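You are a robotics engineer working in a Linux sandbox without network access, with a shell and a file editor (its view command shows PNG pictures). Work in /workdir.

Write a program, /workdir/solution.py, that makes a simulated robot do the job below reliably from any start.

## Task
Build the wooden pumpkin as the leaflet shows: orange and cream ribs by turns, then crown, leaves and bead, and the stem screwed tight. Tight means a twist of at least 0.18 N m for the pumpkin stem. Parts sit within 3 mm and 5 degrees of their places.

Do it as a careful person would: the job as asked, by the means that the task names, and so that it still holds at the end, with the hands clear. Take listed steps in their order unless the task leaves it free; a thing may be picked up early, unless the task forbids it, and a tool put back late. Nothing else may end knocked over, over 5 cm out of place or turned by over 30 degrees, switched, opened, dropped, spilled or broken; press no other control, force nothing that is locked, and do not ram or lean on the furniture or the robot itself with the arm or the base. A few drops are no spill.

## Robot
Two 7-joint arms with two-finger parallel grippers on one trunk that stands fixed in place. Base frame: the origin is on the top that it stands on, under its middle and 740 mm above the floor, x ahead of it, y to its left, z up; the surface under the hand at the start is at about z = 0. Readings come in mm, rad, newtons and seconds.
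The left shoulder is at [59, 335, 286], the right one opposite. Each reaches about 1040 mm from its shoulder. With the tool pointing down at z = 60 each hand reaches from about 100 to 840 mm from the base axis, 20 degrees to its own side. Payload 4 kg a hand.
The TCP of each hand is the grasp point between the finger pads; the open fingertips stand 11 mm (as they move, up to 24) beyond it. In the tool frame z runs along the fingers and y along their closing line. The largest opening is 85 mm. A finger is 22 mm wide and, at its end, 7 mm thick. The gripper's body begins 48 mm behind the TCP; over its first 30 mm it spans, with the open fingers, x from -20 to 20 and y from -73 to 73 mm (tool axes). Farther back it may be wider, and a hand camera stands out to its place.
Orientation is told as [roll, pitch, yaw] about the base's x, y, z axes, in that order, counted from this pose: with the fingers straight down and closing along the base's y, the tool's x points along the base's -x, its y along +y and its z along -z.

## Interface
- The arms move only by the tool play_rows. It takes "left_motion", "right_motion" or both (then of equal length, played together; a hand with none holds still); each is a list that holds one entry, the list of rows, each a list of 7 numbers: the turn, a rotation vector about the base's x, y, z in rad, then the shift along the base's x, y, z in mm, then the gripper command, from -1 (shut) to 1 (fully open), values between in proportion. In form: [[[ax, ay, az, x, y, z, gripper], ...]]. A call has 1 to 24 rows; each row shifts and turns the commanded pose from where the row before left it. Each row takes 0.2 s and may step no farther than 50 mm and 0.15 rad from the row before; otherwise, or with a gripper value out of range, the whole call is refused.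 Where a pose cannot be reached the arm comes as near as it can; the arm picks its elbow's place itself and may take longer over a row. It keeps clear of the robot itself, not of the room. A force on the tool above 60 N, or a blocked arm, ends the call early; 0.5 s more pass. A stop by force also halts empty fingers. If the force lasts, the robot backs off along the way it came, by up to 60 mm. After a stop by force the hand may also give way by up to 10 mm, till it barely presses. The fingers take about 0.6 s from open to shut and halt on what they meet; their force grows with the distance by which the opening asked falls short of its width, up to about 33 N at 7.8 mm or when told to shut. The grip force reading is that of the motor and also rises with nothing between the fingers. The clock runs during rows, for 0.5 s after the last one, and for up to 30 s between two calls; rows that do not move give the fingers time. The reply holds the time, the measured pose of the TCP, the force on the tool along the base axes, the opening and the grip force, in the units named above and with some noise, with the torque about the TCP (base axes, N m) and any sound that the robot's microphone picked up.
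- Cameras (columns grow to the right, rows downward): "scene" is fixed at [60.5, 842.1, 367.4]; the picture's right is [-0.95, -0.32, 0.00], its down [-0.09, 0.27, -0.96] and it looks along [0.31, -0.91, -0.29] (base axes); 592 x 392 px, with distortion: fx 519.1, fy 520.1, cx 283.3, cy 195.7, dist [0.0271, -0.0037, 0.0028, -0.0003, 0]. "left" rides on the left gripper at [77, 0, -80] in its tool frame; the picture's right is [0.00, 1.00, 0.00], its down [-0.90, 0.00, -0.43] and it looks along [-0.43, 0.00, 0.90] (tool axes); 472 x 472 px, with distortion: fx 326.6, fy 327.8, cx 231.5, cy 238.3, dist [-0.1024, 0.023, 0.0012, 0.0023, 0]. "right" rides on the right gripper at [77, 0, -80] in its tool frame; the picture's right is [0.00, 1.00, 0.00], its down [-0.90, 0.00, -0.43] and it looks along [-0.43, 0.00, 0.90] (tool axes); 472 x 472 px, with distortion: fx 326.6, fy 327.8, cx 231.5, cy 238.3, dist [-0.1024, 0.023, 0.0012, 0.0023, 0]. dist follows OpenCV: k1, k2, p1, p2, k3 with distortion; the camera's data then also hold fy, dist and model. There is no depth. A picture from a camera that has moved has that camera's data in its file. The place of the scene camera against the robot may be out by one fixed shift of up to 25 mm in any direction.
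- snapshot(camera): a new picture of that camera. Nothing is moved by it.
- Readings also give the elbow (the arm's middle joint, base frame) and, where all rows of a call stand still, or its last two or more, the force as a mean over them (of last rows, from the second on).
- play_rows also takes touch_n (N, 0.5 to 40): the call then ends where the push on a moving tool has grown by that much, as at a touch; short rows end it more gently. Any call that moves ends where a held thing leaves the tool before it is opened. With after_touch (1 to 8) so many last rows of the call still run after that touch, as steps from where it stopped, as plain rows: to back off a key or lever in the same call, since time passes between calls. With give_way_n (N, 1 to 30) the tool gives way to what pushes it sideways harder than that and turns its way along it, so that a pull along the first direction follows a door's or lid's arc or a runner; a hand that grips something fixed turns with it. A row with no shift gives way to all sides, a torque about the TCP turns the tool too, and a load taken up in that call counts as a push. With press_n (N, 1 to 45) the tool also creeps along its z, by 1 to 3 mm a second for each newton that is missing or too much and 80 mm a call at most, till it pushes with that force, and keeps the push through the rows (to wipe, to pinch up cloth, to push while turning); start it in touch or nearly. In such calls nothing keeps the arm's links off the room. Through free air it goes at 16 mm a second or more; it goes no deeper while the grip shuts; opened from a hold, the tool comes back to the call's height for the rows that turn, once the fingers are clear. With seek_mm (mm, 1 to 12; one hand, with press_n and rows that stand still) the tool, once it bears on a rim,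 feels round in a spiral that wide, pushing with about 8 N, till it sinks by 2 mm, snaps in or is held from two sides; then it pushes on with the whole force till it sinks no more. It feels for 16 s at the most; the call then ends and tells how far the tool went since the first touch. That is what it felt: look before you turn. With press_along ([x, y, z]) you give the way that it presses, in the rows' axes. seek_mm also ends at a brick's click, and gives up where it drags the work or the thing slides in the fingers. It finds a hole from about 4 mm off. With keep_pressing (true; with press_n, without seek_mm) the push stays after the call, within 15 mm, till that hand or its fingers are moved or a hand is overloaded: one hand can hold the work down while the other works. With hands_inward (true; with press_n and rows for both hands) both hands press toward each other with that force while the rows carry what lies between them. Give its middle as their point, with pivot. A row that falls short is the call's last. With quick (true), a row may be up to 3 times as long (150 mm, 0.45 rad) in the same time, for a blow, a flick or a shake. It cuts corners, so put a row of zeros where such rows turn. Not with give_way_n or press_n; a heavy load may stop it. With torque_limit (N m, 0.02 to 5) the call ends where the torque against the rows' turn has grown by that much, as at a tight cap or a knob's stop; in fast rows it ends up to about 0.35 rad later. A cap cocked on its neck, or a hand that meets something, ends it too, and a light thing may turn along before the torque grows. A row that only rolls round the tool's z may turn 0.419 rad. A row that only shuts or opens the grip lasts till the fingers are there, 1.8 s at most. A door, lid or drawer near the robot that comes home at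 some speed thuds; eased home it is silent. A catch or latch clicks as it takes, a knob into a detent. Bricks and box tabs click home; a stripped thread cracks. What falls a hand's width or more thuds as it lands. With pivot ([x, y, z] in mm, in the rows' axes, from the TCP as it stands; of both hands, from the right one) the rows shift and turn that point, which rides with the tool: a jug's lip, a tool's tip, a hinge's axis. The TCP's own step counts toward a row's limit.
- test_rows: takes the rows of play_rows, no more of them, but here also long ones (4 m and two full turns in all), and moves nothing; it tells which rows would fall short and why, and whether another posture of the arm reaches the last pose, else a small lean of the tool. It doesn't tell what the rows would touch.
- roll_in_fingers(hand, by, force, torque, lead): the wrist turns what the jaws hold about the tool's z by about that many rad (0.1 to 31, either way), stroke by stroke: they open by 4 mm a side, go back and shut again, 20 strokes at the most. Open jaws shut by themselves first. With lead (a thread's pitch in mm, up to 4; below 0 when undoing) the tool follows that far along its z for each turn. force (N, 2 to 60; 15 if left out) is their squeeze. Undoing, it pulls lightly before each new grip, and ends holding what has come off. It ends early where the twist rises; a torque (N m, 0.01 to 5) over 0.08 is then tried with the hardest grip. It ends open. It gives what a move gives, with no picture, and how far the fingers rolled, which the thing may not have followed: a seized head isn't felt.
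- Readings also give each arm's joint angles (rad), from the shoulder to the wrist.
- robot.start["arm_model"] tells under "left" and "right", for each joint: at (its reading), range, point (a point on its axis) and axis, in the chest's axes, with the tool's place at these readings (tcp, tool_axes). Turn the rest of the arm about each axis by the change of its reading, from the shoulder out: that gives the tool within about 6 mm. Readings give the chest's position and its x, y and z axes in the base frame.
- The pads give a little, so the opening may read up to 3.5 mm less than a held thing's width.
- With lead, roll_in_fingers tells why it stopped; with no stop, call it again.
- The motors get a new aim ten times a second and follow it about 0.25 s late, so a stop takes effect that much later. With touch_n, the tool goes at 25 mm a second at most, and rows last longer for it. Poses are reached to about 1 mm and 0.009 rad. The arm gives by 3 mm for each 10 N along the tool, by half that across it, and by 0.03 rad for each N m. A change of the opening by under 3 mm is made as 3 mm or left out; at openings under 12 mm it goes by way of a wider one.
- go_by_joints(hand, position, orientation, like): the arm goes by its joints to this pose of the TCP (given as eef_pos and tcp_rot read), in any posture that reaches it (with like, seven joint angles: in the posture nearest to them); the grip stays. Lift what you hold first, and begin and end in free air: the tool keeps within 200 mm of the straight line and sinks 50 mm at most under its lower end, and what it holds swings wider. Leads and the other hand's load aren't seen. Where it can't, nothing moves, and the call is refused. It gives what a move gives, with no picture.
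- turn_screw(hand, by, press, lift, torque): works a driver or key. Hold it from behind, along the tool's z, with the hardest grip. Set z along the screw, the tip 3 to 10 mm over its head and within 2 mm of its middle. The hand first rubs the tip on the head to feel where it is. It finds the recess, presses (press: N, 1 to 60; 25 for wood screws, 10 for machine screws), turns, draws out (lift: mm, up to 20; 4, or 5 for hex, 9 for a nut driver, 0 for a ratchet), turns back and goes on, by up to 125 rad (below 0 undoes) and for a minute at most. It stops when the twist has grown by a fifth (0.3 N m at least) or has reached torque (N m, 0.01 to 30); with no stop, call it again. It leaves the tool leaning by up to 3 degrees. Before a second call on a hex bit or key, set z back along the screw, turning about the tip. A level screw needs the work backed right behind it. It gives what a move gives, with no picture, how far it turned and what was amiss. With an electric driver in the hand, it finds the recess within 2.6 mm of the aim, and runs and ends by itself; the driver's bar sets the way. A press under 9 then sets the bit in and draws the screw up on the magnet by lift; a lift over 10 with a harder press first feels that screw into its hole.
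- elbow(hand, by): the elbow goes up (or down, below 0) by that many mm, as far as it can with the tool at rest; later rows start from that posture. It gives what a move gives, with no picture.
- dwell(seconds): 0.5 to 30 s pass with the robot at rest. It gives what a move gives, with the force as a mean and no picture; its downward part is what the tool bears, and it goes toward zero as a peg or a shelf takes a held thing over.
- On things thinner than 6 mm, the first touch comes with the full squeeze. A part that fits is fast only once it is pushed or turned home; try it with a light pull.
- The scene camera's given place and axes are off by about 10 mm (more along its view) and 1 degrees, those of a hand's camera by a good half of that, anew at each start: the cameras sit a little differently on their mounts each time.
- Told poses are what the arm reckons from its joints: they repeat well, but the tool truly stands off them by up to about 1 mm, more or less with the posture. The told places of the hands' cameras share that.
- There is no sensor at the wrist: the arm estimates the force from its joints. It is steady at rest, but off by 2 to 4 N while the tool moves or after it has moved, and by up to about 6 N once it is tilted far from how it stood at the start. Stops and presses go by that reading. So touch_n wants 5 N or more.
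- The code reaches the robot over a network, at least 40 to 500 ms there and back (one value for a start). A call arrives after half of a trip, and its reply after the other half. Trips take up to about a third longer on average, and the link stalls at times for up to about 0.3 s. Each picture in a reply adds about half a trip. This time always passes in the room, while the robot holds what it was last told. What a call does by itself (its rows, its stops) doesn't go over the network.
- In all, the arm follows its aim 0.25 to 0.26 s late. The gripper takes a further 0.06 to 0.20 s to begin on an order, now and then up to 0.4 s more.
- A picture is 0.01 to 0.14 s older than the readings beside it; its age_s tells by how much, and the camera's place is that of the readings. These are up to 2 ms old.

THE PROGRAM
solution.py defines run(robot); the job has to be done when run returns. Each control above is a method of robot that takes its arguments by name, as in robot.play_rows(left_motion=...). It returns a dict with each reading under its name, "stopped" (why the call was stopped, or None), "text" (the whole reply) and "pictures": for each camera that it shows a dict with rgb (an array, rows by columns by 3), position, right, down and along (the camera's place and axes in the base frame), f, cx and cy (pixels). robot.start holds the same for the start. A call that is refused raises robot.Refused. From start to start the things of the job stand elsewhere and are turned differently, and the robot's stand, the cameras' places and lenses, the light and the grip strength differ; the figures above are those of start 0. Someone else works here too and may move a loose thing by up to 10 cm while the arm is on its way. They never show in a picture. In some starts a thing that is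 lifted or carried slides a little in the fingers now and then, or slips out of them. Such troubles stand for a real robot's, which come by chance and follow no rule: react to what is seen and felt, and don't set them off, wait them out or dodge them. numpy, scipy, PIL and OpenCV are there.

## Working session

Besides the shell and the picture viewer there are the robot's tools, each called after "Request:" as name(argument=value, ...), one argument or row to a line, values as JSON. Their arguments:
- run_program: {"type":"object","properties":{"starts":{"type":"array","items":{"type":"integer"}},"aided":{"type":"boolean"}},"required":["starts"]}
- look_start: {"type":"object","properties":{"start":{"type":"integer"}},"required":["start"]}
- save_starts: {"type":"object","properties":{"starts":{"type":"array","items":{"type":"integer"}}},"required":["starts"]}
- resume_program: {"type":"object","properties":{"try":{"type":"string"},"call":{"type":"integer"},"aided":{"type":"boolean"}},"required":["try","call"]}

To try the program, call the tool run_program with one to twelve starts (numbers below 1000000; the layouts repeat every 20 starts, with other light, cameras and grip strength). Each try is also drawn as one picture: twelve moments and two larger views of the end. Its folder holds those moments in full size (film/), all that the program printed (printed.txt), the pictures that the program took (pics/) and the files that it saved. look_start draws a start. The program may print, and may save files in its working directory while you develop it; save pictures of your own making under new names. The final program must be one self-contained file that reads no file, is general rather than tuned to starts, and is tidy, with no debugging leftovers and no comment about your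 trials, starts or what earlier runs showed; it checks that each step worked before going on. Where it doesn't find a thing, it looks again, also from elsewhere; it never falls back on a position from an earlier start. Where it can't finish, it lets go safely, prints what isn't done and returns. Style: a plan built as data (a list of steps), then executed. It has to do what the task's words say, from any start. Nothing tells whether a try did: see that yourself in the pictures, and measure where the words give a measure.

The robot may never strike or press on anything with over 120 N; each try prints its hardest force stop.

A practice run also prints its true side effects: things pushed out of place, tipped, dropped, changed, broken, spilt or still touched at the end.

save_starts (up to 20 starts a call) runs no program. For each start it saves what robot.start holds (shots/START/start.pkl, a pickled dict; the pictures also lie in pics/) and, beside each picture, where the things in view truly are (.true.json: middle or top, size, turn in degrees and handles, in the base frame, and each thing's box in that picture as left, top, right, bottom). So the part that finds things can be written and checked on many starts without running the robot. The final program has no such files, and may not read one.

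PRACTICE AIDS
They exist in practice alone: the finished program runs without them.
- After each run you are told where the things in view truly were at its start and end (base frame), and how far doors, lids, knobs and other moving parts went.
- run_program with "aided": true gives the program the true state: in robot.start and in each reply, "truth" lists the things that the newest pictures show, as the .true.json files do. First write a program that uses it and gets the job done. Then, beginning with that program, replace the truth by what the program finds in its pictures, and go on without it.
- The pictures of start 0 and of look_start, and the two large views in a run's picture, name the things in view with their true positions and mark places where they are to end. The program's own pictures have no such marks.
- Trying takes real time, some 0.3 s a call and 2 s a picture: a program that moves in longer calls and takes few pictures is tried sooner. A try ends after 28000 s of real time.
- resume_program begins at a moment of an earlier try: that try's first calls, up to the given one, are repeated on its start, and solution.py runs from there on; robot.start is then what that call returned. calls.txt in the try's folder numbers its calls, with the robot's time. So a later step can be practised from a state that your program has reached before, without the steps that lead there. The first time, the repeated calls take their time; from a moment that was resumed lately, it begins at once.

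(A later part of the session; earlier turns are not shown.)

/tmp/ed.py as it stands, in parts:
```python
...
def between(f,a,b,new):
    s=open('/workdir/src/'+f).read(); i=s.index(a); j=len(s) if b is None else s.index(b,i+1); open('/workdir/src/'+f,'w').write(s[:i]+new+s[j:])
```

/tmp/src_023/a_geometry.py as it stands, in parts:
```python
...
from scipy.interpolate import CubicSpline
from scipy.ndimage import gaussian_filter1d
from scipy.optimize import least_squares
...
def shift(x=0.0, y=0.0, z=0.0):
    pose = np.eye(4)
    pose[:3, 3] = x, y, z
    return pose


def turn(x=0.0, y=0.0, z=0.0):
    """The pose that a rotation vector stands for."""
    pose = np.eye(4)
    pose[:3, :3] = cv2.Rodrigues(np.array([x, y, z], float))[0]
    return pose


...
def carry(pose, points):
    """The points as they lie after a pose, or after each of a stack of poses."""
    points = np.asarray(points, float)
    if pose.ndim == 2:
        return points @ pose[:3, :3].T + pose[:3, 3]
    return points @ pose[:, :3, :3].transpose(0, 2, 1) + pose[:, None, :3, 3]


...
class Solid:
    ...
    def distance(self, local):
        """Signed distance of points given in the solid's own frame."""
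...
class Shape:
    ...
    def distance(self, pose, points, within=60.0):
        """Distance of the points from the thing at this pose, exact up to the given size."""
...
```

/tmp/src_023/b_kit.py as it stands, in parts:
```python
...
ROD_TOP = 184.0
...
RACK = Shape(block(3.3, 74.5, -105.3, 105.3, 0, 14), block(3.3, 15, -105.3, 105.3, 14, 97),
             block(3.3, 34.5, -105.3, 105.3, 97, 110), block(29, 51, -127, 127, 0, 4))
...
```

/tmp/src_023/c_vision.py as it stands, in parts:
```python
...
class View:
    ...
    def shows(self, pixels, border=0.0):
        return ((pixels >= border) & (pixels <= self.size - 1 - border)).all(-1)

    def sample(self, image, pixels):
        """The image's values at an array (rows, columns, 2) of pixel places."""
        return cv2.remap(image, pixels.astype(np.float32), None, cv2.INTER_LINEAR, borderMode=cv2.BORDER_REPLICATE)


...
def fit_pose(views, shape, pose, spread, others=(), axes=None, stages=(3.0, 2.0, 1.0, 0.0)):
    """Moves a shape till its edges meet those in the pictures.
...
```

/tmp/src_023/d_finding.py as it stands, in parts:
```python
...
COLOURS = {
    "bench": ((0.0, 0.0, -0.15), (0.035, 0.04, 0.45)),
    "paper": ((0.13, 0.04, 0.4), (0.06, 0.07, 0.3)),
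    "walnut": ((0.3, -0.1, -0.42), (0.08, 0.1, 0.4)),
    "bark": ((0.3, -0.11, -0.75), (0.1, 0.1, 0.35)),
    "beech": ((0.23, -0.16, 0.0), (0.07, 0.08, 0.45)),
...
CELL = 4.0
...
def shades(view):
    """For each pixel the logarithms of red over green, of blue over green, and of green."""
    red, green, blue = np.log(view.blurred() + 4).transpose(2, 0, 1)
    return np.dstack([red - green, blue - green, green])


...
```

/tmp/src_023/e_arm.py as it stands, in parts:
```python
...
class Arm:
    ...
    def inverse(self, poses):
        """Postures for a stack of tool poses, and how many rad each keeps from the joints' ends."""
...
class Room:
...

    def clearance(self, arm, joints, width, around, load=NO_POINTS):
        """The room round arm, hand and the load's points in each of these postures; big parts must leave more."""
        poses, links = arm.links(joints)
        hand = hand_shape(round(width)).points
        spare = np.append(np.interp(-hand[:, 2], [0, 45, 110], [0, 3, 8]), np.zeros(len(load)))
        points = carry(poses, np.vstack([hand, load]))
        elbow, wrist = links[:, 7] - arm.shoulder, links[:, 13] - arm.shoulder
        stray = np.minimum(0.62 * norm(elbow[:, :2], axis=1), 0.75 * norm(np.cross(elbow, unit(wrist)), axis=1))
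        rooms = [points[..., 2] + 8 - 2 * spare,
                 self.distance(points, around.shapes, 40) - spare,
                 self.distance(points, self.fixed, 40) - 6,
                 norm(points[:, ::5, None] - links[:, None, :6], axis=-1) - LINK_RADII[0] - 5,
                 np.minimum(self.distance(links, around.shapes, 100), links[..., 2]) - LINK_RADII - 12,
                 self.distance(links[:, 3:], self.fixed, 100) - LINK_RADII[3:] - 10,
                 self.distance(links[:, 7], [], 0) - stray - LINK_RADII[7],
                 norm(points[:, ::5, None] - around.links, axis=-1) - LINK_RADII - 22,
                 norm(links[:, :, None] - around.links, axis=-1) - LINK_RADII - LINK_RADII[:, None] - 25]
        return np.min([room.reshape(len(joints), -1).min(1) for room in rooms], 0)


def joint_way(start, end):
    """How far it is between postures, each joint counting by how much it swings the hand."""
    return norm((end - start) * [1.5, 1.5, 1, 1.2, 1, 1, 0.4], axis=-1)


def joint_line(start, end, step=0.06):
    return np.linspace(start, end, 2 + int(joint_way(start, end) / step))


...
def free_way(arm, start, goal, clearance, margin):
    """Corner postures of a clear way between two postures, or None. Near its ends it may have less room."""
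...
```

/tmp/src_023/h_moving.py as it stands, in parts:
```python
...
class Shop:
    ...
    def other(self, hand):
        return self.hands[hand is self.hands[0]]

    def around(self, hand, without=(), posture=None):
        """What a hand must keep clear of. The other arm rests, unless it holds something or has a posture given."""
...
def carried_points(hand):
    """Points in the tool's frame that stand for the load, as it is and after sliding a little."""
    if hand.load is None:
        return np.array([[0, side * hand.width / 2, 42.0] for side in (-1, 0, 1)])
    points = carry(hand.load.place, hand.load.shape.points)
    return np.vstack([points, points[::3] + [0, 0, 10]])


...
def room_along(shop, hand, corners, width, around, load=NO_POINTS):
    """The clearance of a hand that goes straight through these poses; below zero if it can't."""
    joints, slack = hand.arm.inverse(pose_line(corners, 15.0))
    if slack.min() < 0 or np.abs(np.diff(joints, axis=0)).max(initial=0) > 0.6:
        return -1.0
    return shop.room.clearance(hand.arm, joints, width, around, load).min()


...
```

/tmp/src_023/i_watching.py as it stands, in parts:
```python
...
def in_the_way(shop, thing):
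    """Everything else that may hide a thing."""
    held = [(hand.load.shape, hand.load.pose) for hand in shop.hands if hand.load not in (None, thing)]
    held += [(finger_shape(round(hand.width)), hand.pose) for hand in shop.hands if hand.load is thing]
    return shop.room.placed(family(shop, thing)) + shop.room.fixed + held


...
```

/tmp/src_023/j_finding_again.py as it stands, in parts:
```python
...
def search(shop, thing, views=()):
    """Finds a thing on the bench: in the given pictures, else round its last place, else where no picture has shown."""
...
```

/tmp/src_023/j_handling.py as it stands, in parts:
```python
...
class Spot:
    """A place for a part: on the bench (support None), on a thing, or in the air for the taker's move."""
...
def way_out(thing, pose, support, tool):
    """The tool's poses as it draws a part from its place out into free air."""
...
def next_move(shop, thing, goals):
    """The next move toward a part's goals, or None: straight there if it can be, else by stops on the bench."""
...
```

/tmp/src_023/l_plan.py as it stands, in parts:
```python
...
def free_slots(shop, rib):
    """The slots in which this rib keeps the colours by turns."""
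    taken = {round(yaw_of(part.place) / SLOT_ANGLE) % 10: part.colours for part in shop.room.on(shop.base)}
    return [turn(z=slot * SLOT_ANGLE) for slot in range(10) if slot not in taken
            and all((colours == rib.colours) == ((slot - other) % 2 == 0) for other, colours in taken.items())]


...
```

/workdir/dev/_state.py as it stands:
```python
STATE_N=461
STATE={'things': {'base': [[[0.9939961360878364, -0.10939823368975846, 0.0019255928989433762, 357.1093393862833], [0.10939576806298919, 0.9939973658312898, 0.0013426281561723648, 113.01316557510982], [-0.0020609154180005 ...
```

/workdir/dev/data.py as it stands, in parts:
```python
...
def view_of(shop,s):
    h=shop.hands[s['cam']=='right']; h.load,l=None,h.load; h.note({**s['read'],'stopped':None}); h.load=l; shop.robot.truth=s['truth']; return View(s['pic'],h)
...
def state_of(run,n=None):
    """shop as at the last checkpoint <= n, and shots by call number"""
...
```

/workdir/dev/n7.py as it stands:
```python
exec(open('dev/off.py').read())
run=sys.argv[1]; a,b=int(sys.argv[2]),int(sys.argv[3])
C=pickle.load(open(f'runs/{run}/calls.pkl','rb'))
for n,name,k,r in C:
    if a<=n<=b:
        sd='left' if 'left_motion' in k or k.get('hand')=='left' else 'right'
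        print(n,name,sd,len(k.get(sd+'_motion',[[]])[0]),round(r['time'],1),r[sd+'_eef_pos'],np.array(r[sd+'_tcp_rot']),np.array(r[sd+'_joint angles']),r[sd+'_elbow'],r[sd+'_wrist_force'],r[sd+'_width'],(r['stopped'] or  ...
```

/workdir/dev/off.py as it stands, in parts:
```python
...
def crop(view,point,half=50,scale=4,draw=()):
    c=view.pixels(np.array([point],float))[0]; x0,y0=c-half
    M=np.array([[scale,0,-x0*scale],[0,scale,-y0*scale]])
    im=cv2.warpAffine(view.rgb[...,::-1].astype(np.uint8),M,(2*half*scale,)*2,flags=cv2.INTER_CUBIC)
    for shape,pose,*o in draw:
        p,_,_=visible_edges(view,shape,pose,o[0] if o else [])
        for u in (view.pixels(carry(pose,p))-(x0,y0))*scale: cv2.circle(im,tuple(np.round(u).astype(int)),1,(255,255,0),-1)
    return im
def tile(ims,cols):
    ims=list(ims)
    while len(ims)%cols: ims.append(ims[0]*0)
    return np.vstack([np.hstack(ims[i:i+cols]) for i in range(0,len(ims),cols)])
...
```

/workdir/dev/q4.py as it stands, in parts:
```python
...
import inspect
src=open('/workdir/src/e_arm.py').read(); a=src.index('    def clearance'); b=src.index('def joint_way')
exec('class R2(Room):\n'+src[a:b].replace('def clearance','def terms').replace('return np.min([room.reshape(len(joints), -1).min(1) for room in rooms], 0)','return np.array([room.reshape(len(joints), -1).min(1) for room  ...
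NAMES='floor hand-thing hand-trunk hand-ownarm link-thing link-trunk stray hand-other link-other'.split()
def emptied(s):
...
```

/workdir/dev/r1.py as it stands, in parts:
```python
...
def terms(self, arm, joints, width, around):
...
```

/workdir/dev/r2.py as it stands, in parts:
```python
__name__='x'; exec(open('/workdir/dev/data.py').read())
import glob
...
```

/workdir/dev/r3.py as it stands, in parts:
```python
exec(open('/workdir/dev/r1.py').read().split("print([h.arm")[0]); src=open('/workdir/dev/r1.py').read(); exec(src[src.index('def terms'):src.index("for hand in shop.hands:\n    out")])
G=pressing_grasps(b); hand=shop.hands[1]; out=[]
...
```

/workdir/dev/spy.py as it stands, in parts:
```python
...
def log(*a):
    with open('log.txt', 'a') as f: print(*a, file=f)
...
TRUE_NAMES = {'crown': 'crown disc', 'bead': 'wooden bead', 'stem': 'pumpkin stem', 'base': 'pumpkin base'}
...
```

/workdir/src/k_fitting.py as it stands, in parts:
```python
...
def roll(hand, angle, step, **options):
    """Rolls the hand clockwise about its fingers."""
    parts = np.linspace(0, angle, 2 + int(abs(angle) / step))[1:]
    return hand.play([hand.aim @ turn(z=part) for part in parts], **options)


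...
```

View /workdir/runs/023_start178/film.png

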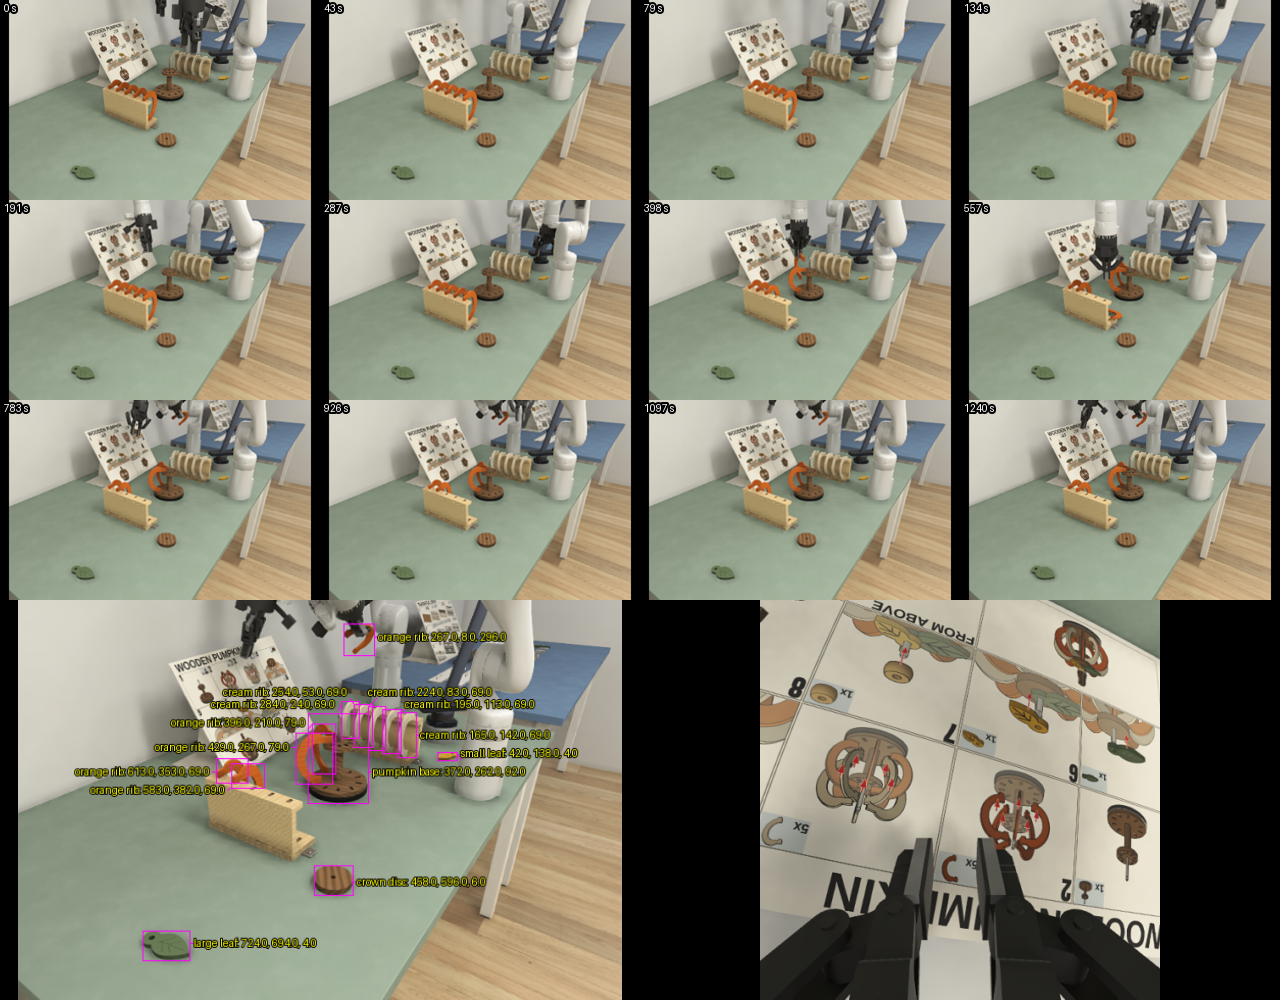

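```bash
cd /workdir; export OMP_NUM_THREADS=1; cat dev/data.py; tail -12 runs/023_start179/log.txt | cut -c1-200; python dev/n7.py 023_start179 346 364 | cut -c1-200; sed -n '/MISHAP/,$p' runs/023_start165/log.txt | sed -n '/MISHAP Lost(.the base/,$p' | head -14 | cut -c1-330
```

```text
exec(open('/workdir/dev/off.py').read())
RUNS=[f'019_start{s}' for s in (101,104,105,106,109,110,111,112,114,116,118,119)]+['014_start0','014_start2','014_start3','014_start8','015_start7','018_start13','009_start15','011_start17']+[f'020_start{s}' for s in (121,124,126,128,129,130,131,133,137,139)]
TRUTHS=pickle.load(open('/workdir/dev/truths.pkl','rb'))
class FakeRobot:
    Refused=KeyError; n=0; last={'time':0}; truth=[]
    def __init__(s,d): s.start=d
def survey_of(run):
    S=load(run); d=dict(S[0]['read']); d['pictures']={s['cam']:s['pic'] for s in S[:3]}
    shop=Shop(FakeRobot(d))
    P=truth_poses(TRUTHS[int(run.split('start')[1])%20])
    return shop,[view_of(shop,s) for s in S[3:13]],P
def view_of(shop,s):
    h=shop.hands[s['cam']=='right']; h.load,l=None,h.load; h.note({**s['read'],'stopped':None}); h.load=l; shop.robot.truth=s['truth']; return View(s['pic'],h)
_spy=open('/workdir/dev/spy.py').read(); exec(_spy[_spy.index('TRUE_NAMES ='):]); log=print; checkpoint=lambda *a:None
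def state_of(run,n=None):
    """shop as at the last checkpoint <= n, and shots by call number"""
    S=load(run); ST=pickle.load(open(f'/workdir/runs/{run}/states.pkl','rb')); k=max(k for k in ST if n is None or k<=n); st=ST[k]
    d=dict(S[0]['read']); d['pictures']={s['cam']:s['pic'] for s in S[:3]}; shop=Shop(FakeRobot(d)); A=lambda a: None if a is None else np.array(a)
    C=[c for c in pickle.load(open(f'/workdir/runs/{run}/calls.pkl','rb')) if c[0]<=k]
    by={**shop.things, **{h.side: h for h in shop.hands}, None: None}
    for h in shop.hands: h.note({**C[-1][3]})
    for nm,(p,s) in st['things'].items(): shop.things[nm].put(A(p),by[s])
    for h,t in zip(shop.hands,st['tints']):
        a,h.opening,m,h.calibrated,r,c,l,g=st['hands'][h.side]; h.grasp=g and Grasp(A(g[0]),*g[1:]); h.aim,h.mounting,h.rest,h.camera,h.load,h.tint=A(a),A(m),A(r),A(c),by[l],A(t)
    for nm,v in st['seats'].items(): shop.things[nm].seat=v and Spot(A(v[0]),by[v[1]])
    shop.room.bench=A(st['bench']); shop.room.wall=A(st['wall']); shop.working=by[st['working']]
    return shop,{s['n']:s for s in S}
MISHAP NoWay('the right hand has no clear way') call 355
checkpoint 355 mishap t 602.5
cream rib 5 right cost 0.84 to base call 355 t 602.5 cpu 90
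MISHAP NoWay('the right hand has no clear way') call 355
checkpoint 355 mishap t 602.5
cream rib 5 right cost 0.84 to base call 355 t 602.5 cpu 109
MISHAP NoWay('the right hand has no clear way') call 355
checkpoint 355 mishap t 602.5
STOPPED the right hand has no clear way
   hold cream rib 5 0.98 51 [-0.55 -0.77 -1.18] [1.95 0.   4.37] width 6.0 TRUE [-0.21  1.46  1.52] tilt 0 (mine 0.1) yaw 120.0 (mine 119.8)
   hold cream rib 5 0.88 49 [ 0.   -0.74 -0.  ] [2.54 0.   3.77] width 6.0 TRUE [-0.76  1.44  0.34] tilt 0 (mine 0.1) yaw 120.0 (mine 119.9)
   measure cream rib 5 0.26 23 [ 8.91 -3.23  0.  ] [ 0.    0.   29.54]
347 play_rows right 1 590.5 [509.3, 42.0, 223.8] [ 0.01  0.01 -2.15] [ 0.48  0.76 -0.46  1.08  0.33  1.36  0.1 ] [318.1, -203.1, 593.1] [-0.2, 1.0, -0.2] 20.1 
348 play_rows right 19 594.9 [637.3, -133.0, 211.9] [0.   0.17 0.  ] [ 0.1   1.07 -0.86  0.61  0.64  1.78  2.58] [426.0, -301.0, 492.0] [-1.2, 1.5, 0.2] 20.1 
349 dwell right 0 596.0 [637.3, -133.0, 211.5] [0.   0.17 0.  ] [ 0.1   1.07 -0.86  0.61  0.64  1.78  2.58] [426.0, -301.0, 492.0] [-1.2, 1.2, 0.2] 20.1 
351 play_rows right 3 597.3 [627.0, -133.1, 158.9] [0.   0.17 0.  ] [ 0.04  1.08 -0.86  0.81  0.63  1.61  2.52] [428.0, -322.0, 489.0] [-0.2, 0.2, 0.7] 20.1 
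352 play_rows right 7 599.3 [622.4, -133.7, 127.8] [0.   0.17 0.  ] [ 0.02  1.1  -0.85  0.89  0.64  1.53  2.5 ] [431.9, -328.9, 482.0] [-1.0, 0.9, 0.4] 20.1 
353 play_rows right 1 600.4 [622.4, -133.6, 128.1] [0.   0.17 0.  ] [ 0.02  1.1  -0.85  0.89  0.64  1.53  2.5 ] [431.9, -328.9, 482.0] [-1.0, 0.8, 0.6] 6.0 
354 play_rows right 3 601.6 [621.8, -132.6, 141.8] [0.01 0.17 0.  ] [ 0.03  1.08 -0.85  0.87  0.63  1.56  2.5 ] [429.0, -327.0, 488.0] [-0.5, 0.2, -1.0] 6.0 
355 play_rows right 2 602.5 [601.6, -133.1, 171.9] [0.01 0.17 0.  ] [ 0.01  1.01 -0.87  0.94  0.6   1.57  2.47] [414.1, -335.0, 513.1] [-1.0, 1.8, -0.8] 6.0 
356 play_rows right 10 635.1 [419.4, -247.6, 173.5] [ 0.    0.18 -1.05] [-0.53  0.51 -0.86  1.89  0.25  0.96  1.66] [229.0, -437.0, 656.1] [-0.6, 1.7, -0.5] 6.0 
357 dwell right 0 636.2 [419.8, -247.3, 174.0] [ 0.    0.18 -1.05] [-0.52  0.51 -0.86  1.89  0.25  0.97  1.67] [230.0, -436.9, 656.0] [-0.8, 1.6, -0.8] 6.0 
359 play_rows right 5 637.9 [417.1, -240.3, 130.0] [ 0.    0.18 -1.05] [-0.46  0.58 -0.81  1.96  0.32  0.83  1.61] [259.1, -436.2, 640.9] [-0.9, 0.3, 0.0] 6.0 
360 play_rows right 6 639.9 [417.4, -240.8, 122.9] [ 0.    0.18 -1.04] [-0.45  0.59 -0.8   1.96  0.33  0.82  1.6 ] [263.8, -436.1, 638.1] [-0.4, 0.2, 0.5] 6.0 stopped in row 6 (right hand): the force 
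361 play_rows right 1 641.0 [417.4, -240.8, 122.8] [ 0.    0.18 -1.04] [-0.45  0.59 -0.8   1.96  0.33  0.82  1.6 ] [263.8, -436.1, 638.1] [-0.3, 0.3, -0.3] 16.0 
362 play_rows right 5 642.6 [424.8, -253.6, 206.6] [ 0.    0.18 -1.04] [-0.56  0.47 -0.9   1.82  0.21  1.07  1.71] [212.0, -435.0, 664.1] [-0.7, 1.1, -1.2] 16.0 
363 dwell right 0 643.6 [424.8, -253.4, 206.1] [ 0.    0.18 -1.04] [-0.56  0.47 -0.9   1.82  0.21  1.07  1.71] [212.9, -435.0, 664.1] [-0.8, 1.1, -1.3] 16.0 
MISHAP Lost('the base is not where it was') call 721
checkpoint 721 mishap t 1416.0
   search base at [308. 280.   0.] 540 call 722
   guess base 0.33 [300.96 306.7   92.  ] 0
   search base at [300.96 306.7   92.  ] 465.14436725220924 call 725
   settle base [(np.float32(0.34), 0.3, 355), (np.float32(1.0), 0.3, 371), (np.float32(-0.06), 0.28, 358), (np.float32(0.57), 0.32, 399), (np.float32(0.24), 0.24, 297), (np.float32(0.9), 0.28, 345), (np.float32(0.3), 0.28, 349), (np.float32(0.9), 0.28, 350), (np.float32(0.35), 0.27, 353), (np.float32(0.77), 0.31, 383)] TRUE [ 1.
   guess base 0.38 [309.23 315.14  92.  ] 0
   search base at [309.23 315.14  92.  ] 465.14436725220924 call 728
   settle base [(np.float32(0.43), 0.29, 377), (np.float32(0.49), 0.29, 395), (np.float32(0.32), 0.27, 347), (np.float32(0.17), 0.28, 349), (np.float32(0.32), 0.28, 344), (np.float32(0.57), 0.29, 368), (np.float32(0.36), 0.28, 348), (np.float32(0.6), 0.27, 339), (np.float32(0.45), 0.27, 335), (np.float32(0.67), 0.3, 381)] TRUE [
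   guess base 0.38 [311.53 309.23  92.  ] 0
   search base at [311.53 309.23  92.  ] 465.14436725220924 call 731
   settle base [(np.float32(0.18), 0.34, 409), (np.float32(0.6), 0.33, 399), (np.float32(0.02), 0.31, 392), (np.float32(0.43), 0.31, 396), (np.float32(-0.11), 0.3, 364), (np.float32(0.36), 0.32, 403), (np.float32(0.01), 0.3, 383), (np.float32(0.48), 0.33, 416), (np.float32(0.0), 0.31, 396), (np.float32(0.52), 0.32, 396)] TRUE [ 
   guess base 0.38 [308.78 317.39  92.  ] 0
   search base at [308.78 317.39  92.  ] 465.14436725220924 call 734
```

```bash
cd /workdir; export OMP_NUM_THREADS=1; cat > dev/r6.py <<'E'
__name__='x'; exec(open('/workdir/dev/data.py').read())
src=open('/workdir/src/e_arm.py').read(); a=src.index('    def clearance'); b=src.index('def joint_way')
exec('class R2(Room):\n'+src[a:b].replace('def clearance','def terms').replace('return np.min([room.reshape(len(joints), -1).min(1) for room in rooms], 0)','return np.array([room.reshape(len(joints), -1).min(1) for room in rooms])'))
print('floor hand-thing hand-trunk hand-ownarm link-thing link-trunk stray hand-other link-other')
shop,S=state_of('023_start179',355); t=shop.things['cream rib 5']; hand=t.support
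m=next_move(shop,t,[Spot(p,shop.base) for p in free_slots(shop,t)]); seat=m.goal.pose
hover=way_out(t,seat,shop.base,seat@inv(t.place))[-1]; above=shift(z=ROD_TOP+20-carry(hover@t.place,t.shape.points)[:,2].min())@hover
print(room_along(shop, hand, [above], hand.width, shop.around(hand), carried_points(hand)))
ar=shop.around(hand,posture=shop.other(hand).posture); load=carried_points(hand)
J=hand.arm.inverse(np.array([hand.pose,hover,above]))[0]; print(J,hover[:3,3],above[:3,3]); print(R2.terms(shop.room,hand.arm,J,hand.width,ar,load).T.round())
for g in J[1:]:
  print(shop.room.clearance(hand.arm,joint_line(J[0],g,0.2),hand.width,ar,load).round())
  cl=partial(shop.room.clearance,hand.arm,width=hand.width,around=ar,load=load)
  print([free_way(hand.arm,J[0],g,cl,m) is not None for m in (20,11,5)], free_way(hand.arm,J[0],hand.rest,cl,5) is not None, free_way(hand.arm,hand.rest,g,cl,5) is not None, hand.rest)
E
timeout 200 python dev/r6.py
```

```text
floor hand-thing hand-trunk hand-ownarm link-thing link-trunk stray hand-other link-other
-26.80863641092326
[[ 0.32  0.87  0.    0.96  0.06  1.47 -2.84]
 [ 0.71  0.61  0.    1.44  0.2   1.09 -1.62]
 [ 0.71  0.51  0.    1.13  0.18  1.5  -1.54]] [418.12  50.95 181.96] [418.12  50.95 326.56]
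[[ 48.  26. 437. 247. 164.  73. 468. 338. 249.]
 [ 58.  22. 269. 290.  19.  71. 388. 201.  91.]
 [202. -27. 269. 273.  13.  76. 432.  66.  34.]]
[26. 13. 12. -5. -6. 11. 19.]
[False, False, False] True False [-1.05 -0.1  -0.    1.56  0.    1.68 -1.57]
[ 26.  16.   1.   5.  -2. -27.]
[True, True, True] True True [-1.05 -0.1  -0.    1.56  0.    1.68 -1.57]
```

```bash
cd /workdir; export OMP_NUM_THREADS=1; cat dev/off.py | head -40; grep -H "left the tool" runs/02[123]_*/log.txt | sed 's/play_rows.*//' | tr '\n' ' '; cat > dev/r7.py <<'E'
__name__='x'; exec(open('/workdir/dev/data.py').read())
ims=[]
for run,n in (('023_start169',308),('023_start161',228),('023_start178',208)):
    shop,S=state_of(run,n); ks=[k for k in S if k>n][:4]; print(run,ks)
    ims+=[S[k]['pic']['rgb'][...,::-1] for k in ks]
cv2.imwrite('/tmp/a.png',tile(ims,4))
E
python dev/r7.py
```

```text
import glob,pickle,sys,time,json
for f in sorted(glob.glob('/workdir/src/*.py')): exec(compile(open(f).read(),f,'exec'))
exec(open('/workdir/dev/stub.py').read())
np.set_printoptions(precision=2, suppress=True, linewidth=200)
def load(run): return pickle.load(open(f'/workdir/runs/{run}/shots.pkl','rb'))
def tool_of(s):
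    r=s['read']; P=shift(*r[s['cam']+'_eef_pos']); P[:3,:3]=Rotation.from_euler('xyz',r[s['cam']+'_tcp_rot']).as_matrix()@DOWN[:3,:3]; return P
def mount(t,deg): return nudge(np.r_[t,radians(deg)])
def crop(view,point,half=50,scale=4,draw=()):
    c=view.pixels(np.array([point],float))[0]; x0,y0=c-half
    M=np.array([[scale,0,-x0*scale],[0,scale,-y0*scale]])
    im=cv2.warpAffine(view.rgb[...,::-1].astype(np.uint8),M,(2*half*scale,)*2,flags=cv2.INTER_CUBIC)
    for shape,pose,*o in draw:
        p,_,_=visible_edges(view,shape,pose,o[0] if o else [])
        for u in (view.pixels(carry(pose,p))-(x0,y0))*scale: cv2.circle(im,tuple(np.round(u).astype(int)),1,(255,255,0),-1)
    return im
def tile(ims,cols):
    ims=list(ims)
    while len(ims)%cols: ims.append(ims[0]*0)
    return np.vstack([np.hstack(ims[i:i+cols]) for i in range(0,len(ims),cols)])
#M0={'left':mount([1.38,2.16,8.42],[-.22,.47,-.01]),'right':mount([-3.48,.47,6.52],[.42,-.06,-.37])}
#def named(run): return {s['name']:View(s['pic'],M0.get(s['cam'],np.eye(4))) for s in load(run)}
def ortho(v,P,xr,yr,z,res,gain=1.5,step=10,outline=None):
    X,Y=np.meshgrid(np.arange(*xr,res),np.arange(yr[1],yr[0],-res)); im=v.sample(np.float32(v.rgb),v.pixels(carry(P,np.stack([X,Y,0*X+z],-1))))
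    im=np.ascontiguousarray(np.clip(im[...,::-1]*gain,0,255).astype(np.uint8))
    for a in range(int(np.ceil(xr[0]/step))*step,int(xr[1]),step):
        x=int(round((a-xr[0])/res)); im[:,x]=im[:,x]*.75+50; cv2.putText(im,str(a),(x+1,10),0,.35,(255,255,255))
    for b in range(int(np.floor(yr[0]/step))*step+step,int(yr[1]),step):
        y=int(round((yr[1]-b)/res)); im[y]=im[y]*.75+50; cv2.putText(im,str(b),(1,y-1),0,.35,(255,255,255))
    if outline is not None: cv2.polylines(im,[np.round(np.c_[outline[:,0]-xr[0],yr[1]-outline[:,1]]/res).astype(np.int32)],True,(255,255,0),1)
    return im
runs/022_start152/log.txt:   [301]  runs/022_start152/log.txt:   [318]  runs/022_start152/log.txt:   [347]  runs/022_start152/log.txt:   [663]  runs/022_start155/log.txt:   [324]  runs/022_start163/log.txt:   [191]  runs/023_start161/log.txt:   [228]  runs/023_start165/log.txt:   [493]  runs/023_start169/log.txt:   [307]  runs/023_start169/log.txt:   [308]  runs/023_start171/log.txt:   [264]  runs/023_start172/log.txt:   [594]  runs/023_start174/log.txt:   [1873]  runs/023_start178/log.txt:   [208]  runs/023_start178/log.txt:   [227]  runs/023_start178/log.txt:   [260]  023_start169 [311, 314, 318, 321]
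023_start161 [232, 235, 238, 241]
023_start178 [212, 215, 218, 222]
```

View /tmp/a.png

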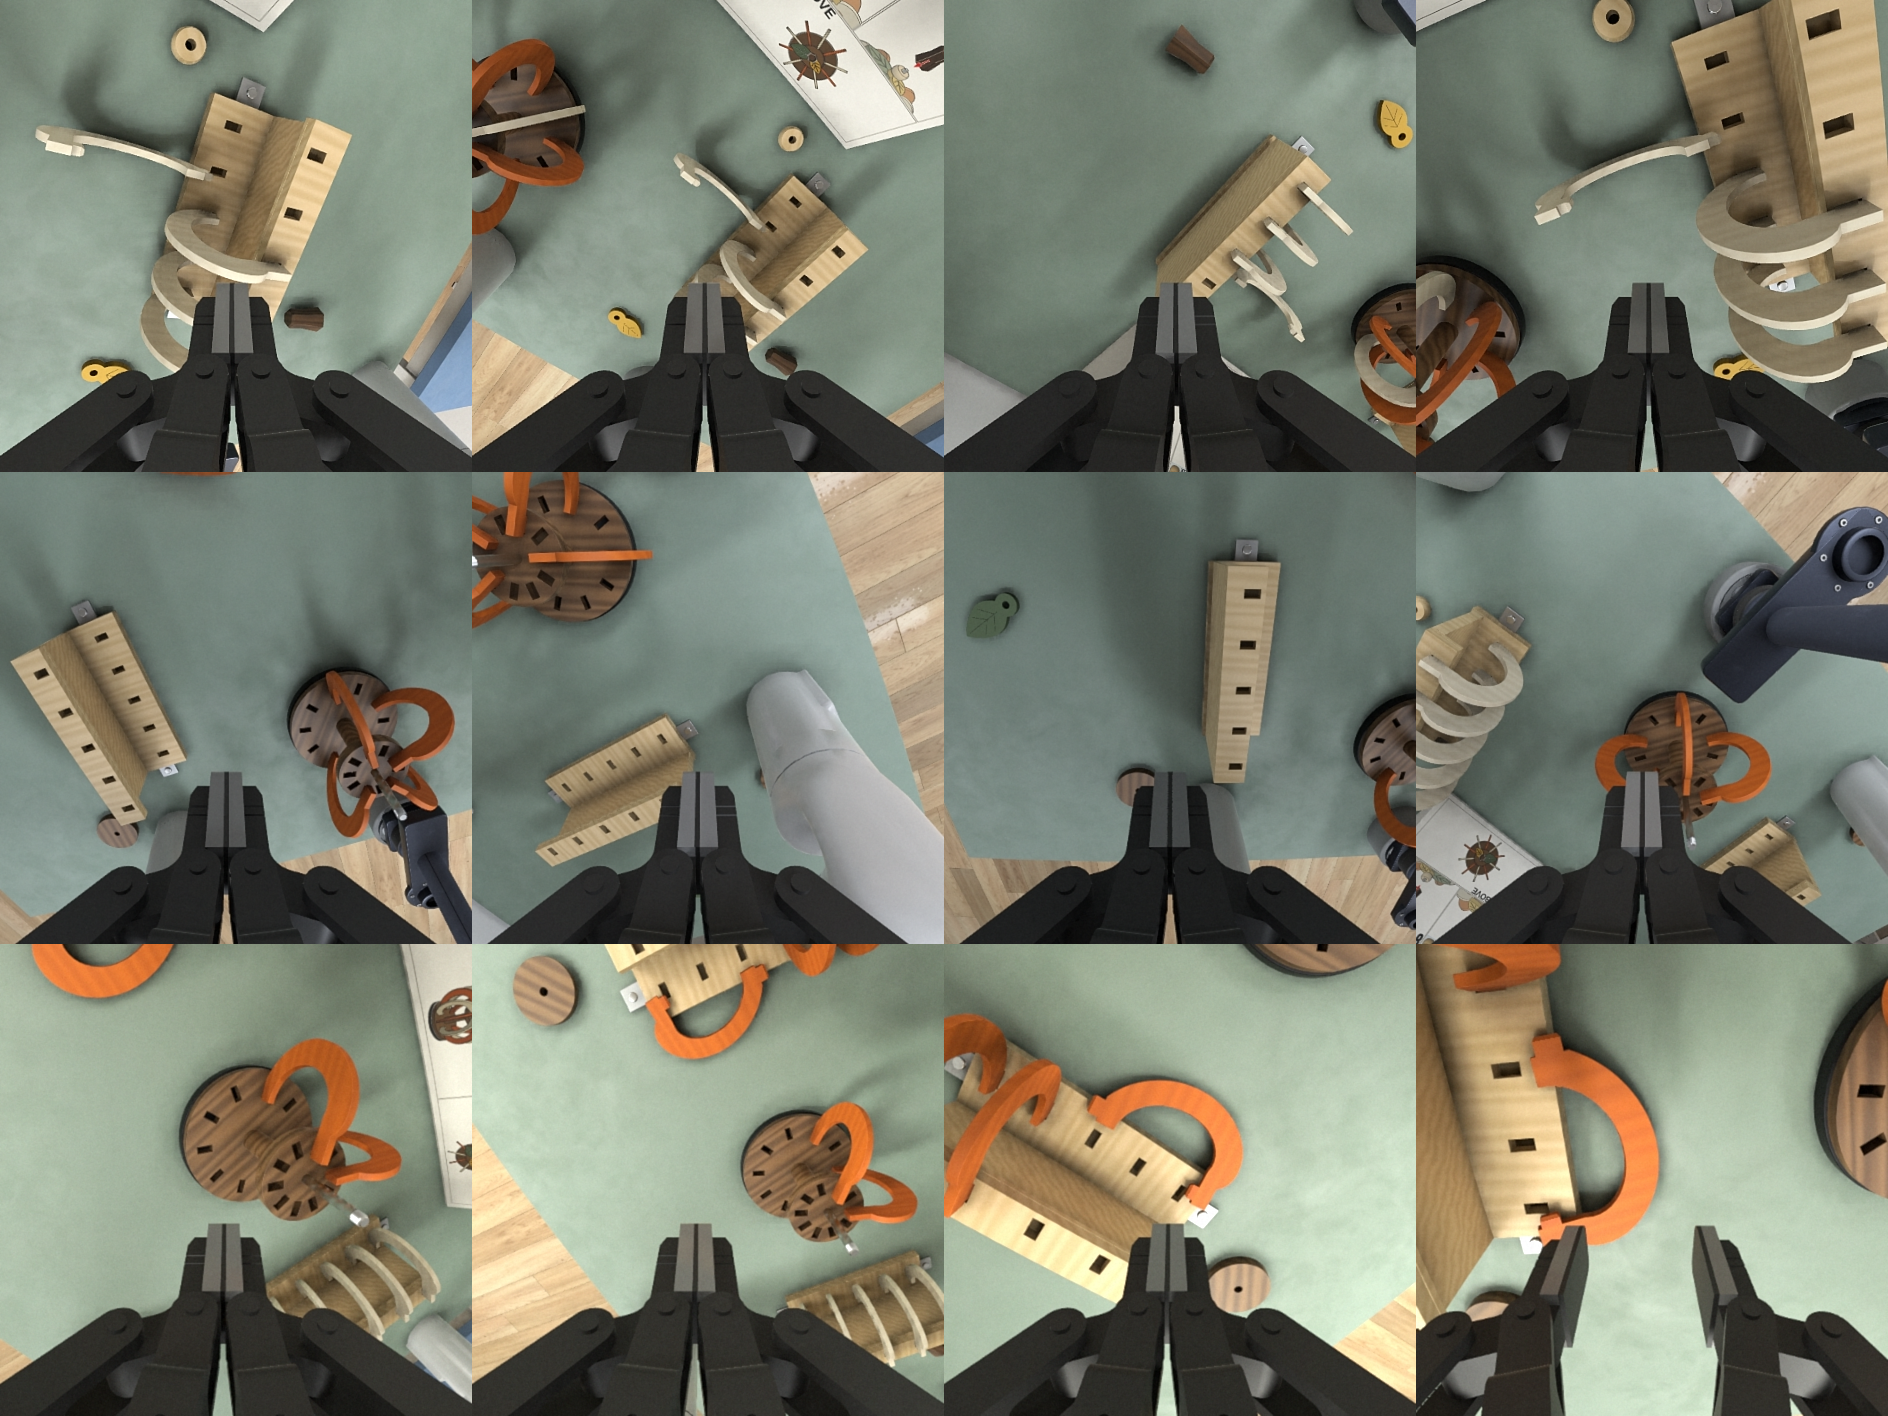

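```bash
cd /workdir; export OMP_NUM_THREADS=1; python - <<'E'
exec(open('/workdir/dev/ed.py').read())
between('d_finding.py','def colour_votes(','def from_above','''def likeness(view, colours):
    """For each pixel, from 0 to 1, how well it matches one of these colours."""
    shade = shades(view) - view.hand.tint
    return np.max([0 * shade[..., 0], *(np.exp(-(((shade - middle) / spread) ** 2).sum(-1) ** 2 / 16)
                                        for middle, spread in map(COLOURS.get, colours))], 0)


def covered(view, known):
    """Which pixels show one of these shapes, or nearly."""
    mask = np.zeros(view.rgb.shape[:2], np.uint8)
    for shape, pose in known:
        for solid in shape.solids:
            rings = np.int32(view.pixels(carry(pose @ solid.frame, solid.rings())))
            sides = np.stack([rings[:-1], rings[1:], np.roll(rings[1:], 1, 1), np.roll(rings[:-1], 1, 1)], 2)
            for face in (rings[0], rings[-1], *sides.reshape(-1, 4, 2)):
                if face.min() > -1000:
                    cv2.fillPoly(mask, [face], 1)
    return cv2.dilate(mask, np.ones((3, 3))) > 0


def colour_votes(view, colours, known):
    """For each pixel a vote (1: one of these colours, -1: the bench top) and its weight, nil where a known thing is."""
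    vote = likeness(view, colours) - likeness(view, ["bench"])
    return np.float32(np.dstack([vote, 0.3 + 0.7 * np.abs(vote)]) * ~covered(view, [*known, view.fingers])[..., None])


''')
E
cat > src/d_finding_loose.py <<'E'


# ------------------------------------------------------------------ finding a part that lies anyhow

SPACE = np.stack(np.mgrid[-200:201:CELL, -200:201:CELL, -1:200:CELL], -1)


def stray_votes(view, colours, others):
    """For each pixel: 1 for these colours, unless one of the other things accounts for them; -1 for the bench top."""
    own, bench = likeness(view, colours), likeness(view, ["bench"])
    for shown, shape, pose in others:
        there = covered(view, [(shape, pose)])
        if there.any():
            own, bench = np.where(there, np.minimum(own, 1 - shown(view)), own), bench * ~there
    return cv2.GaussianBlur(np.float32(own - bench), (0, 0), 1.0)


def filled(views, votes, points):
    """How far the pictures agree that the part is at each of these points, from -1 to 1."""
    total, weight = 0.0, 0.6
    for view, image in zip(views, votes):
        pixels = view.pixels(points.reshape(len(points), -1, 3))
        nearness = view.shows(pixels) * np.minimum(330 / norm(points - view.pose[:3, 3], axis=-1), 1.2).reshape(len(points), -1) ** 2
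        vote = view.sample(image, pixels)
        total, weight = total + nearness * np.minimum(vote, 2 * vote), weight + nearness
    return (total / weight).reshape(points.shape[:-1])


def loose_poses(field, corner, shape):
    """Poses, found by chance and climbing, at which a shape best fills a field over the cells of SPACE. The best is first."""
    chance = np.random.default_rng(0)
    inner = chance.uniform(shape.low, shape.high, (3000, 3))
    inner = inner[shape.distance(np.eye(4), inner) < -1][:60] - shape.middle
    size = norm(inner, axis=1).max()
    seeds = corner + CELL * np.argwhere(field >= 0.5 * field.max() - 0.01)
    turns = Rotation.random(30000, random_state=chance)
    middles = chance.choice(seeds, len(turns)) - turns.apply(chance.choice(inner, len(turns)))

    def scores(turns, middles, image):
        cells = (inner @ turns.as_matrix().transpose(0, 2, 1) + middles[:, None] - corner) / CELL
        return map_coordinates(image, cells.T, order=1, cval=-1).mean(0)

    for reach, count in ((6, 400), (4, 200), (3, 100), (2, 60), (1, 60)):
        image = gaussian_filter(np.maximum(field, -0.5 / reach), (reach - 1) / CELL)
        best = np.argsort(-scores(turns, middles, image))[:count]
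        turns, middles = turns[best], middles[best]
        for _ in range(8):
            parents = np.repeat(np.arange(count), 12)
            steps = chance.normal(size=(len(parents), 6)) * reach * np.tile(np.linspace(0, 1, 12), count)[:, None]
            turns, middles = Rotation.from_rotvec(steps[:, 3:] / size) * turns[parents], middles[parents] + steps[:, :3]
            found = scores(turns, middles, image).reshape(count, 12)
            best = 12 * np.arange(count) + found.argmax(1)
            turns, middles = turns[best], middles[best]
    return [(found[k].max(), shift(*middles[k]) @ turn(*turns[k].as_rotvec()) @ shift(*-shape.middle))
            for k in np.argsort(-found.max(1))]
E
sed -i 's/from scipy.ndimage import gaussian_filter1d/from scipy.ndimage import gaussian_filter, gaussian_filter1d, map_coordinates/' src/a_geometry.py
cat > dev/r8.py <<'E'
__name__='x'; exec(open('/workdir/dev/data.py').read())
CASES=[('023_start169',308,'cream rib 2'),('023_start161',228,'orange rib 5'),('023_start178',208,'orange rib 3'),('023_start178',227,'orange rib 3'),('023_start178',260,'orange rib 3'),('022_start155',324,None),('022_start163',191,None),('023_start171',264,None),('023_start165',493,None),('023_start172',594,None),('022_start152',301,None),('022_start152',318,None),('022_start152',347,None),('022_start152',663,None)]
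def case(run,n,name):
    shop,S=state_of(run,n); L=open(f'/workdir/runs/{run}/log.txt').read()
    import re
    name=name or re.search(r"Lost\('the ([\w ]+) is not where it was'\) call %d"%n,L)[1]; t=shop.things[name]
    m=re.search(r'cost .* call (\d+)',L[L.index("call %d\n"%n):]); end=int(m[1])+4 if m else 10000
    ks=[k for k in S if n<k<=end]; tn=TRUE_NAMES.get(name,name.rstrip(' 12345'))
    others=[o.middle for o in shop.things.values() if o is not t and o.pose is not None and o.shape is t.shape]
    T=[x for k in ks for x in S[k]['truth'] if x['name']==tn and all(norm(x['centre']-o)>8 for o in others)][-1]
    return shop,t,S,ks,T
def others_of(shop,t,view):
    o=[(partial(likeness,colours=COLOURS if x.name=='leaflet' else (['beech'] if x.shape is RACK else x.colours)),x.shape,x.pose) for x in shop.things.values() if x is not t and x.pose is not None]
    return o+[(lambda v:1.0,*f) for f in [*shop.room.fixed,view.fingers]]
if sys.argv[0].endswith('r8.py'):
  ims=[]
  for c in CASES:
    try: shop,t,S,ks,T=case(*c)
    except Exception as e: print(c,'skip',repr(e)); continue
    V=[view_of(shop,S[k]) for k in ks]; C=np.array(T['centre'])
    V=[v for v in V if v.shows(v.pixels(C[None]),30)[0] and norm(v.pose[:3,3]-C)<520][:3]
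    print(c,t.name,'slip at',t.middle,'true',C,T['tilt'],T['yaw'],len(ks),len(V))
    if not V: continue
    t0=time.time(); votes=[stray_votes(v,t.colours,others_of(shop,t,v)) for v in V]; t1=time.time()
    P=SPACE+(C[0]+50,C[1]-30,0); F=filled(V,votes,P); t2=time.time(); R=loose_poses(F,P[0,0,0],t.shape); t3=time.time()
    print('   t',round(t1-t0,1),round(t2-t1,1),round(t3-t2,1),'max',F.max().round(2))
    D=[]
    for s,p in R:
        if all(t.shape.distance(q,carry(p,t.shape.points)).max()>5 for q in D) and len(D)<4:
            D.append(p); f=fit_pose(V,t.shape,p,(4,4,4,.1,.1,.1),in_the_way(shop,t),stages=(4,3,2,1,0))
            print('    ',round(s,2),carry(p,t.shape.middle)-C,'->',round(f.share,2),f.count,carry(f.pose,t.shape.middle)-C,np.degrees(np.arccos(f.pose[2,2])).round())
    for v,im in list(zip(V,votes))[:2]:
        ims.append(cv2.resize(crop(v,C,100,1,[(t.shape,D[0])]),(230,230))); v.rgb=np.uint8(np.repeat(im[...,None]*127+128,3,2)); ims.append(cv2.resize(crop(v,C,100,1),(230,230)))
  cv2.imwrite('/tmp/a.png',tile(ims,8))
E
timeout 550 python dev/r8.py
```

```text
('023_start169', 308, 'cream rib 2') skip ValueError('substring not found')
('023_start161', 228, 'orange rib 5') orange rib 5 slip at [295.1  174.54 174.85] true [507. 145.  40.] 86 -115.0 60 3
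   t 0.4 0.2 0.5 max 0.8
     0.72 [1.2  4.21 5.33] -> 0.96 446 [-0.83 -0.53  0.91] 86.0
     0.71 [-0.83  0.49  4.18] -> 0.96 446 [-0.83 -0.53  0.92] 86.0
     0.7 [-4.66 -8.13  9.02] -> 0.52 242 [-6.76 -9.9  10.1 ] 127.0
     0.69 [-4.67 -7.97  8.17] -> 0.51 242 [-6.75 -9.89 10.11] 127.0
('023_start178', 208, 'orange rib 3') orange rib 3 slip at [385.9  329.15 121.68] true [498. 425.  14.] 91 -129.0 4 3
   t 0.3 0.1 0.5 max 0.86
     0.79 [ 3.22 -1.43 -3.12] -> 0.93 425 [-0.02 -1.14  1.48] 92.0
     0.79 [ 2.63 -1.82 -0.96] -> 0.93 423 [-0.02 -1.13  1.45] 92.0
     0.79 [ 3.45 -1.09 -1.48] -> 0.93 426 [-0.01 -1.13  1.45] 92.0
     0.79 [ 2.29 -1.41  1.5 ] -> 0.93 424 [-0.03 -1.14  1.5 ] 92.0
('023_start178', 227, 'orange rib 3') orange rib 3 slip at [492.09 429.41  54.61] true [496. 431.  14.] 93 -124.0 7 3
   t 0.3 0.1 0.5 max 0.85
     0.79 [ 0.72  1.17 -2.42] -> 0.92 452 [-0.82 -0.33  0.95] 93.0
     0.79 [ 1.72  0.31 -1.02] -> 0.92 453 [-0.82 -0.33  0.95] 93.0
     0.79 [ 0.71  1.38 -3.79] -> 0.92 452 [-0.82 -0.33  0.94] 93.0
     0.79 [ 3.01 -1.19 -1.17] -> 0.92 453 [-0.82 -0.33  0.95] 93.0
('023_start178', 260, 'orange rib 3') orange rib 3 slip at [449.54 421.01 176.24] true [433. 328.  15.] 84 63.0 3 3
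   t 0.4 0.1 0.5 max 0.85
     0.76 [ 1.08 -2.61 -0.95] -> 0.94 433 [-0.02  0.28  1.64] 84.0
     0.76 [ 1.27 -2.32  0.22] -> 0.94 433 [-0.02  0.28  1.66] 84.0
     0.76 [-0.03 -2.44 -1.03] -> 0.94 432 [-0.02  0.28  1.65] 84.0
     0.76 [ 0.08 -2.77 -3.45] -> 0.94 433 [-0.02  0.28  1.64] 84.0
('022_start155', 324, None) skip TypeError("'NoneType' object is not subscriptable")
('022_start163', 191, None) orange rib 4 slip at [314.94 -25.13 211.04] true [346. -38.  40.] 86 -78.0 60 3
   t 0.5 0.1 0.6 max 0.79
     0.63 [  2.43 -10.98  13.07] -> 0.62 244 [  1.86 -11.38  11.17] 138.0
     0.63 [  2.57 -11.54  17.77] -> 0.57 198 [  1.54 -10.24  17.91] 157.0
     0.63 [-0.7   1.42 -0.94] -> 0.94 354 [-0.41 -0.58  1.25] 86.0
     0.63 [  2.3  -10.42  14.78] -> 0.63 236 [  2.15 -13.03  13.03] 146.0
('023_start171', 264, None) orange rib 5 slip at [272.19 109.84 220.04] true [280. 184.   3.] 90 -51.0 3 3
   t 0.4 0.1 0.5 max 0.84
     0.79 [-0.69 -1.29 -0.68] -> 0.92 468 [ 0.1  -0.96  1.16] 89.0
     0.79 [-1.32 -1.27  1.22] -> 0.93 469 [ 0.1  -0.96  1.15] 89.0
     0.77 [-1.6  -1.87  1.1 ] -> 0.93 470 [ 0.1  -0.96  1.16] 89.0
     0.77 [ 0.54 -1.53  4.98] -> 0.92 467 [ 0.1  -0.96  1.15] 89.0
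('023_start165', 493, None) small leaf slip at [221.72 217.53 208.38] true [202. 157.   4.] 0 87.0 3 3
   t 0.5 0.1 0.5 max 0.85
     0.81 [ 0.7   0.51 17.22] -> 0.33 79 [ 1.49  0.61 23.68] 73.0
     0.81 [ 0.09  2.76 18.74] -> 0.36 93 [-2.   -0.02 19.7 ] 74.0
     0.81 [ 1.29  2.55 18.94] -> 0.31 60 [ 1.75  5.53 20.92] 87.0
     0.81 [ 1.77  2.64 20.67] -> 0.47 85 [ 1.71 -1.47 19.66] 87.0
('023_start172', 594, None) stem slip at [366.77 212.98 137.15] true [333. 261.  23.] 0 116.0 3 3
   t 0.3 0.1 0.5 max 0.86
     0.8 [ 0.02 -1.29 -1.15] -> 0.94 232 [ 0.58 -0.24 -0.25] 0.0
     0.8 [ 1.91 -0.83  1.04] -> 0.94 232 [ 0.58 -0.24 -0.24] 0.0
     0.79 [ 1.11  0.68 -0.26] -> 0.94 232 [ 0.58 -0.24 -0.25] 0.0
     0.75 [-0.41 -1.34 -2.4 ] -> 0.41 92 [ -0.13  -2.87 -10.74] 176.0
('022_start152', 301, None) orange rib 3 slip at [ 351.58 -127.13  213.96] true [399. -94.   3.] 90 -134.0 3 3
   t 0.5 0.1 0.5 max 0.85
     0.77 [-0.46  2.58  1.87] -> 0.89 434 [-1.02  0.3   1.78] 91.0
     0.77 [-0.28  2.58 -0.52] -> 0.89 437 [-1.03  0.31  1.75] 91.0
     0.77 [0.04 2.44 4.46] -> 0.88 433 [-1.03  0.31  1.79] 91.0
     0.77 [-0.2   2.47  5.85] -> 0.89 436 [-1.03  0.3   1.81] 91.0
('022_start152', 318, None) orange rib 3 slip at [400.86 -96.82 182.66] true [421. -96.   3.] 90 157.0 3 3
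   t 0.5 0.1 0.6 max 0.86
     0.8 [0.36 3.09 1.19] -> 0.82 376 [-1.4   0.73  1.74] 91.0
     0.8 [ 0.46  3.15 -0.93] -> 0.9 410 [-1.39  0.68  1.69] 90.0
     0.8 [0.48 1.99 0.75] -> 0.9 409 [-1.36  0.68  1.69] 90.0
     0.79 [1.94 2.5  0.74] -> 0.9 409 [-1.36  0.67  1.67] 90.0
('022_start152', 347, None) orange rib 3 slip at [245.84 -42.82 279.8 ] true [307.  16.   3.] 90 -100.0 2 2
   t 0.3 0.1 0.5 max 0.77
     0.7 [-0.31  1.22  0.13] -> 0.95 275 [-0.12  0.12  2.63] 89.0
     0.7 [-1.61  1.47 -0.56] -> 0.94 273 [-0.13  0.12  2.65] 88.0
     0.68 [-0.95 -0.4  11.15] -> 0.94 273 [-0.12  0.12  2.72] 88.0
     0.68 [-1.18 -1.94 13.61] -> 0.94 273 [-0.13  0.12  2.71] 88.0
('022_start152', 663, None) large leaf slip at [393.92   5.4  197.46] true [ 446. -131.    4.] 0 109.0 2 2
   t 0.4 0.1 0.5 max 0.76
     0.68 [ 3.27  0.19 12.74] -> 0.31 37 [ 1.94  2.55 15.79] 100.0
     0.68 [ 0.47 -1.67  3.12] -> 0.77 79 [ 0.33  0.38 -0.72] 149.0
     0.68 [ 2.99  0.56 11.05] -> 0.44 43 [3.22 0.05 6.26] 105.0
     0.67 [ 3.   -0.27 11.77] -> 0.38 53 [ 3.46  2.17 14.17] 84.0
```

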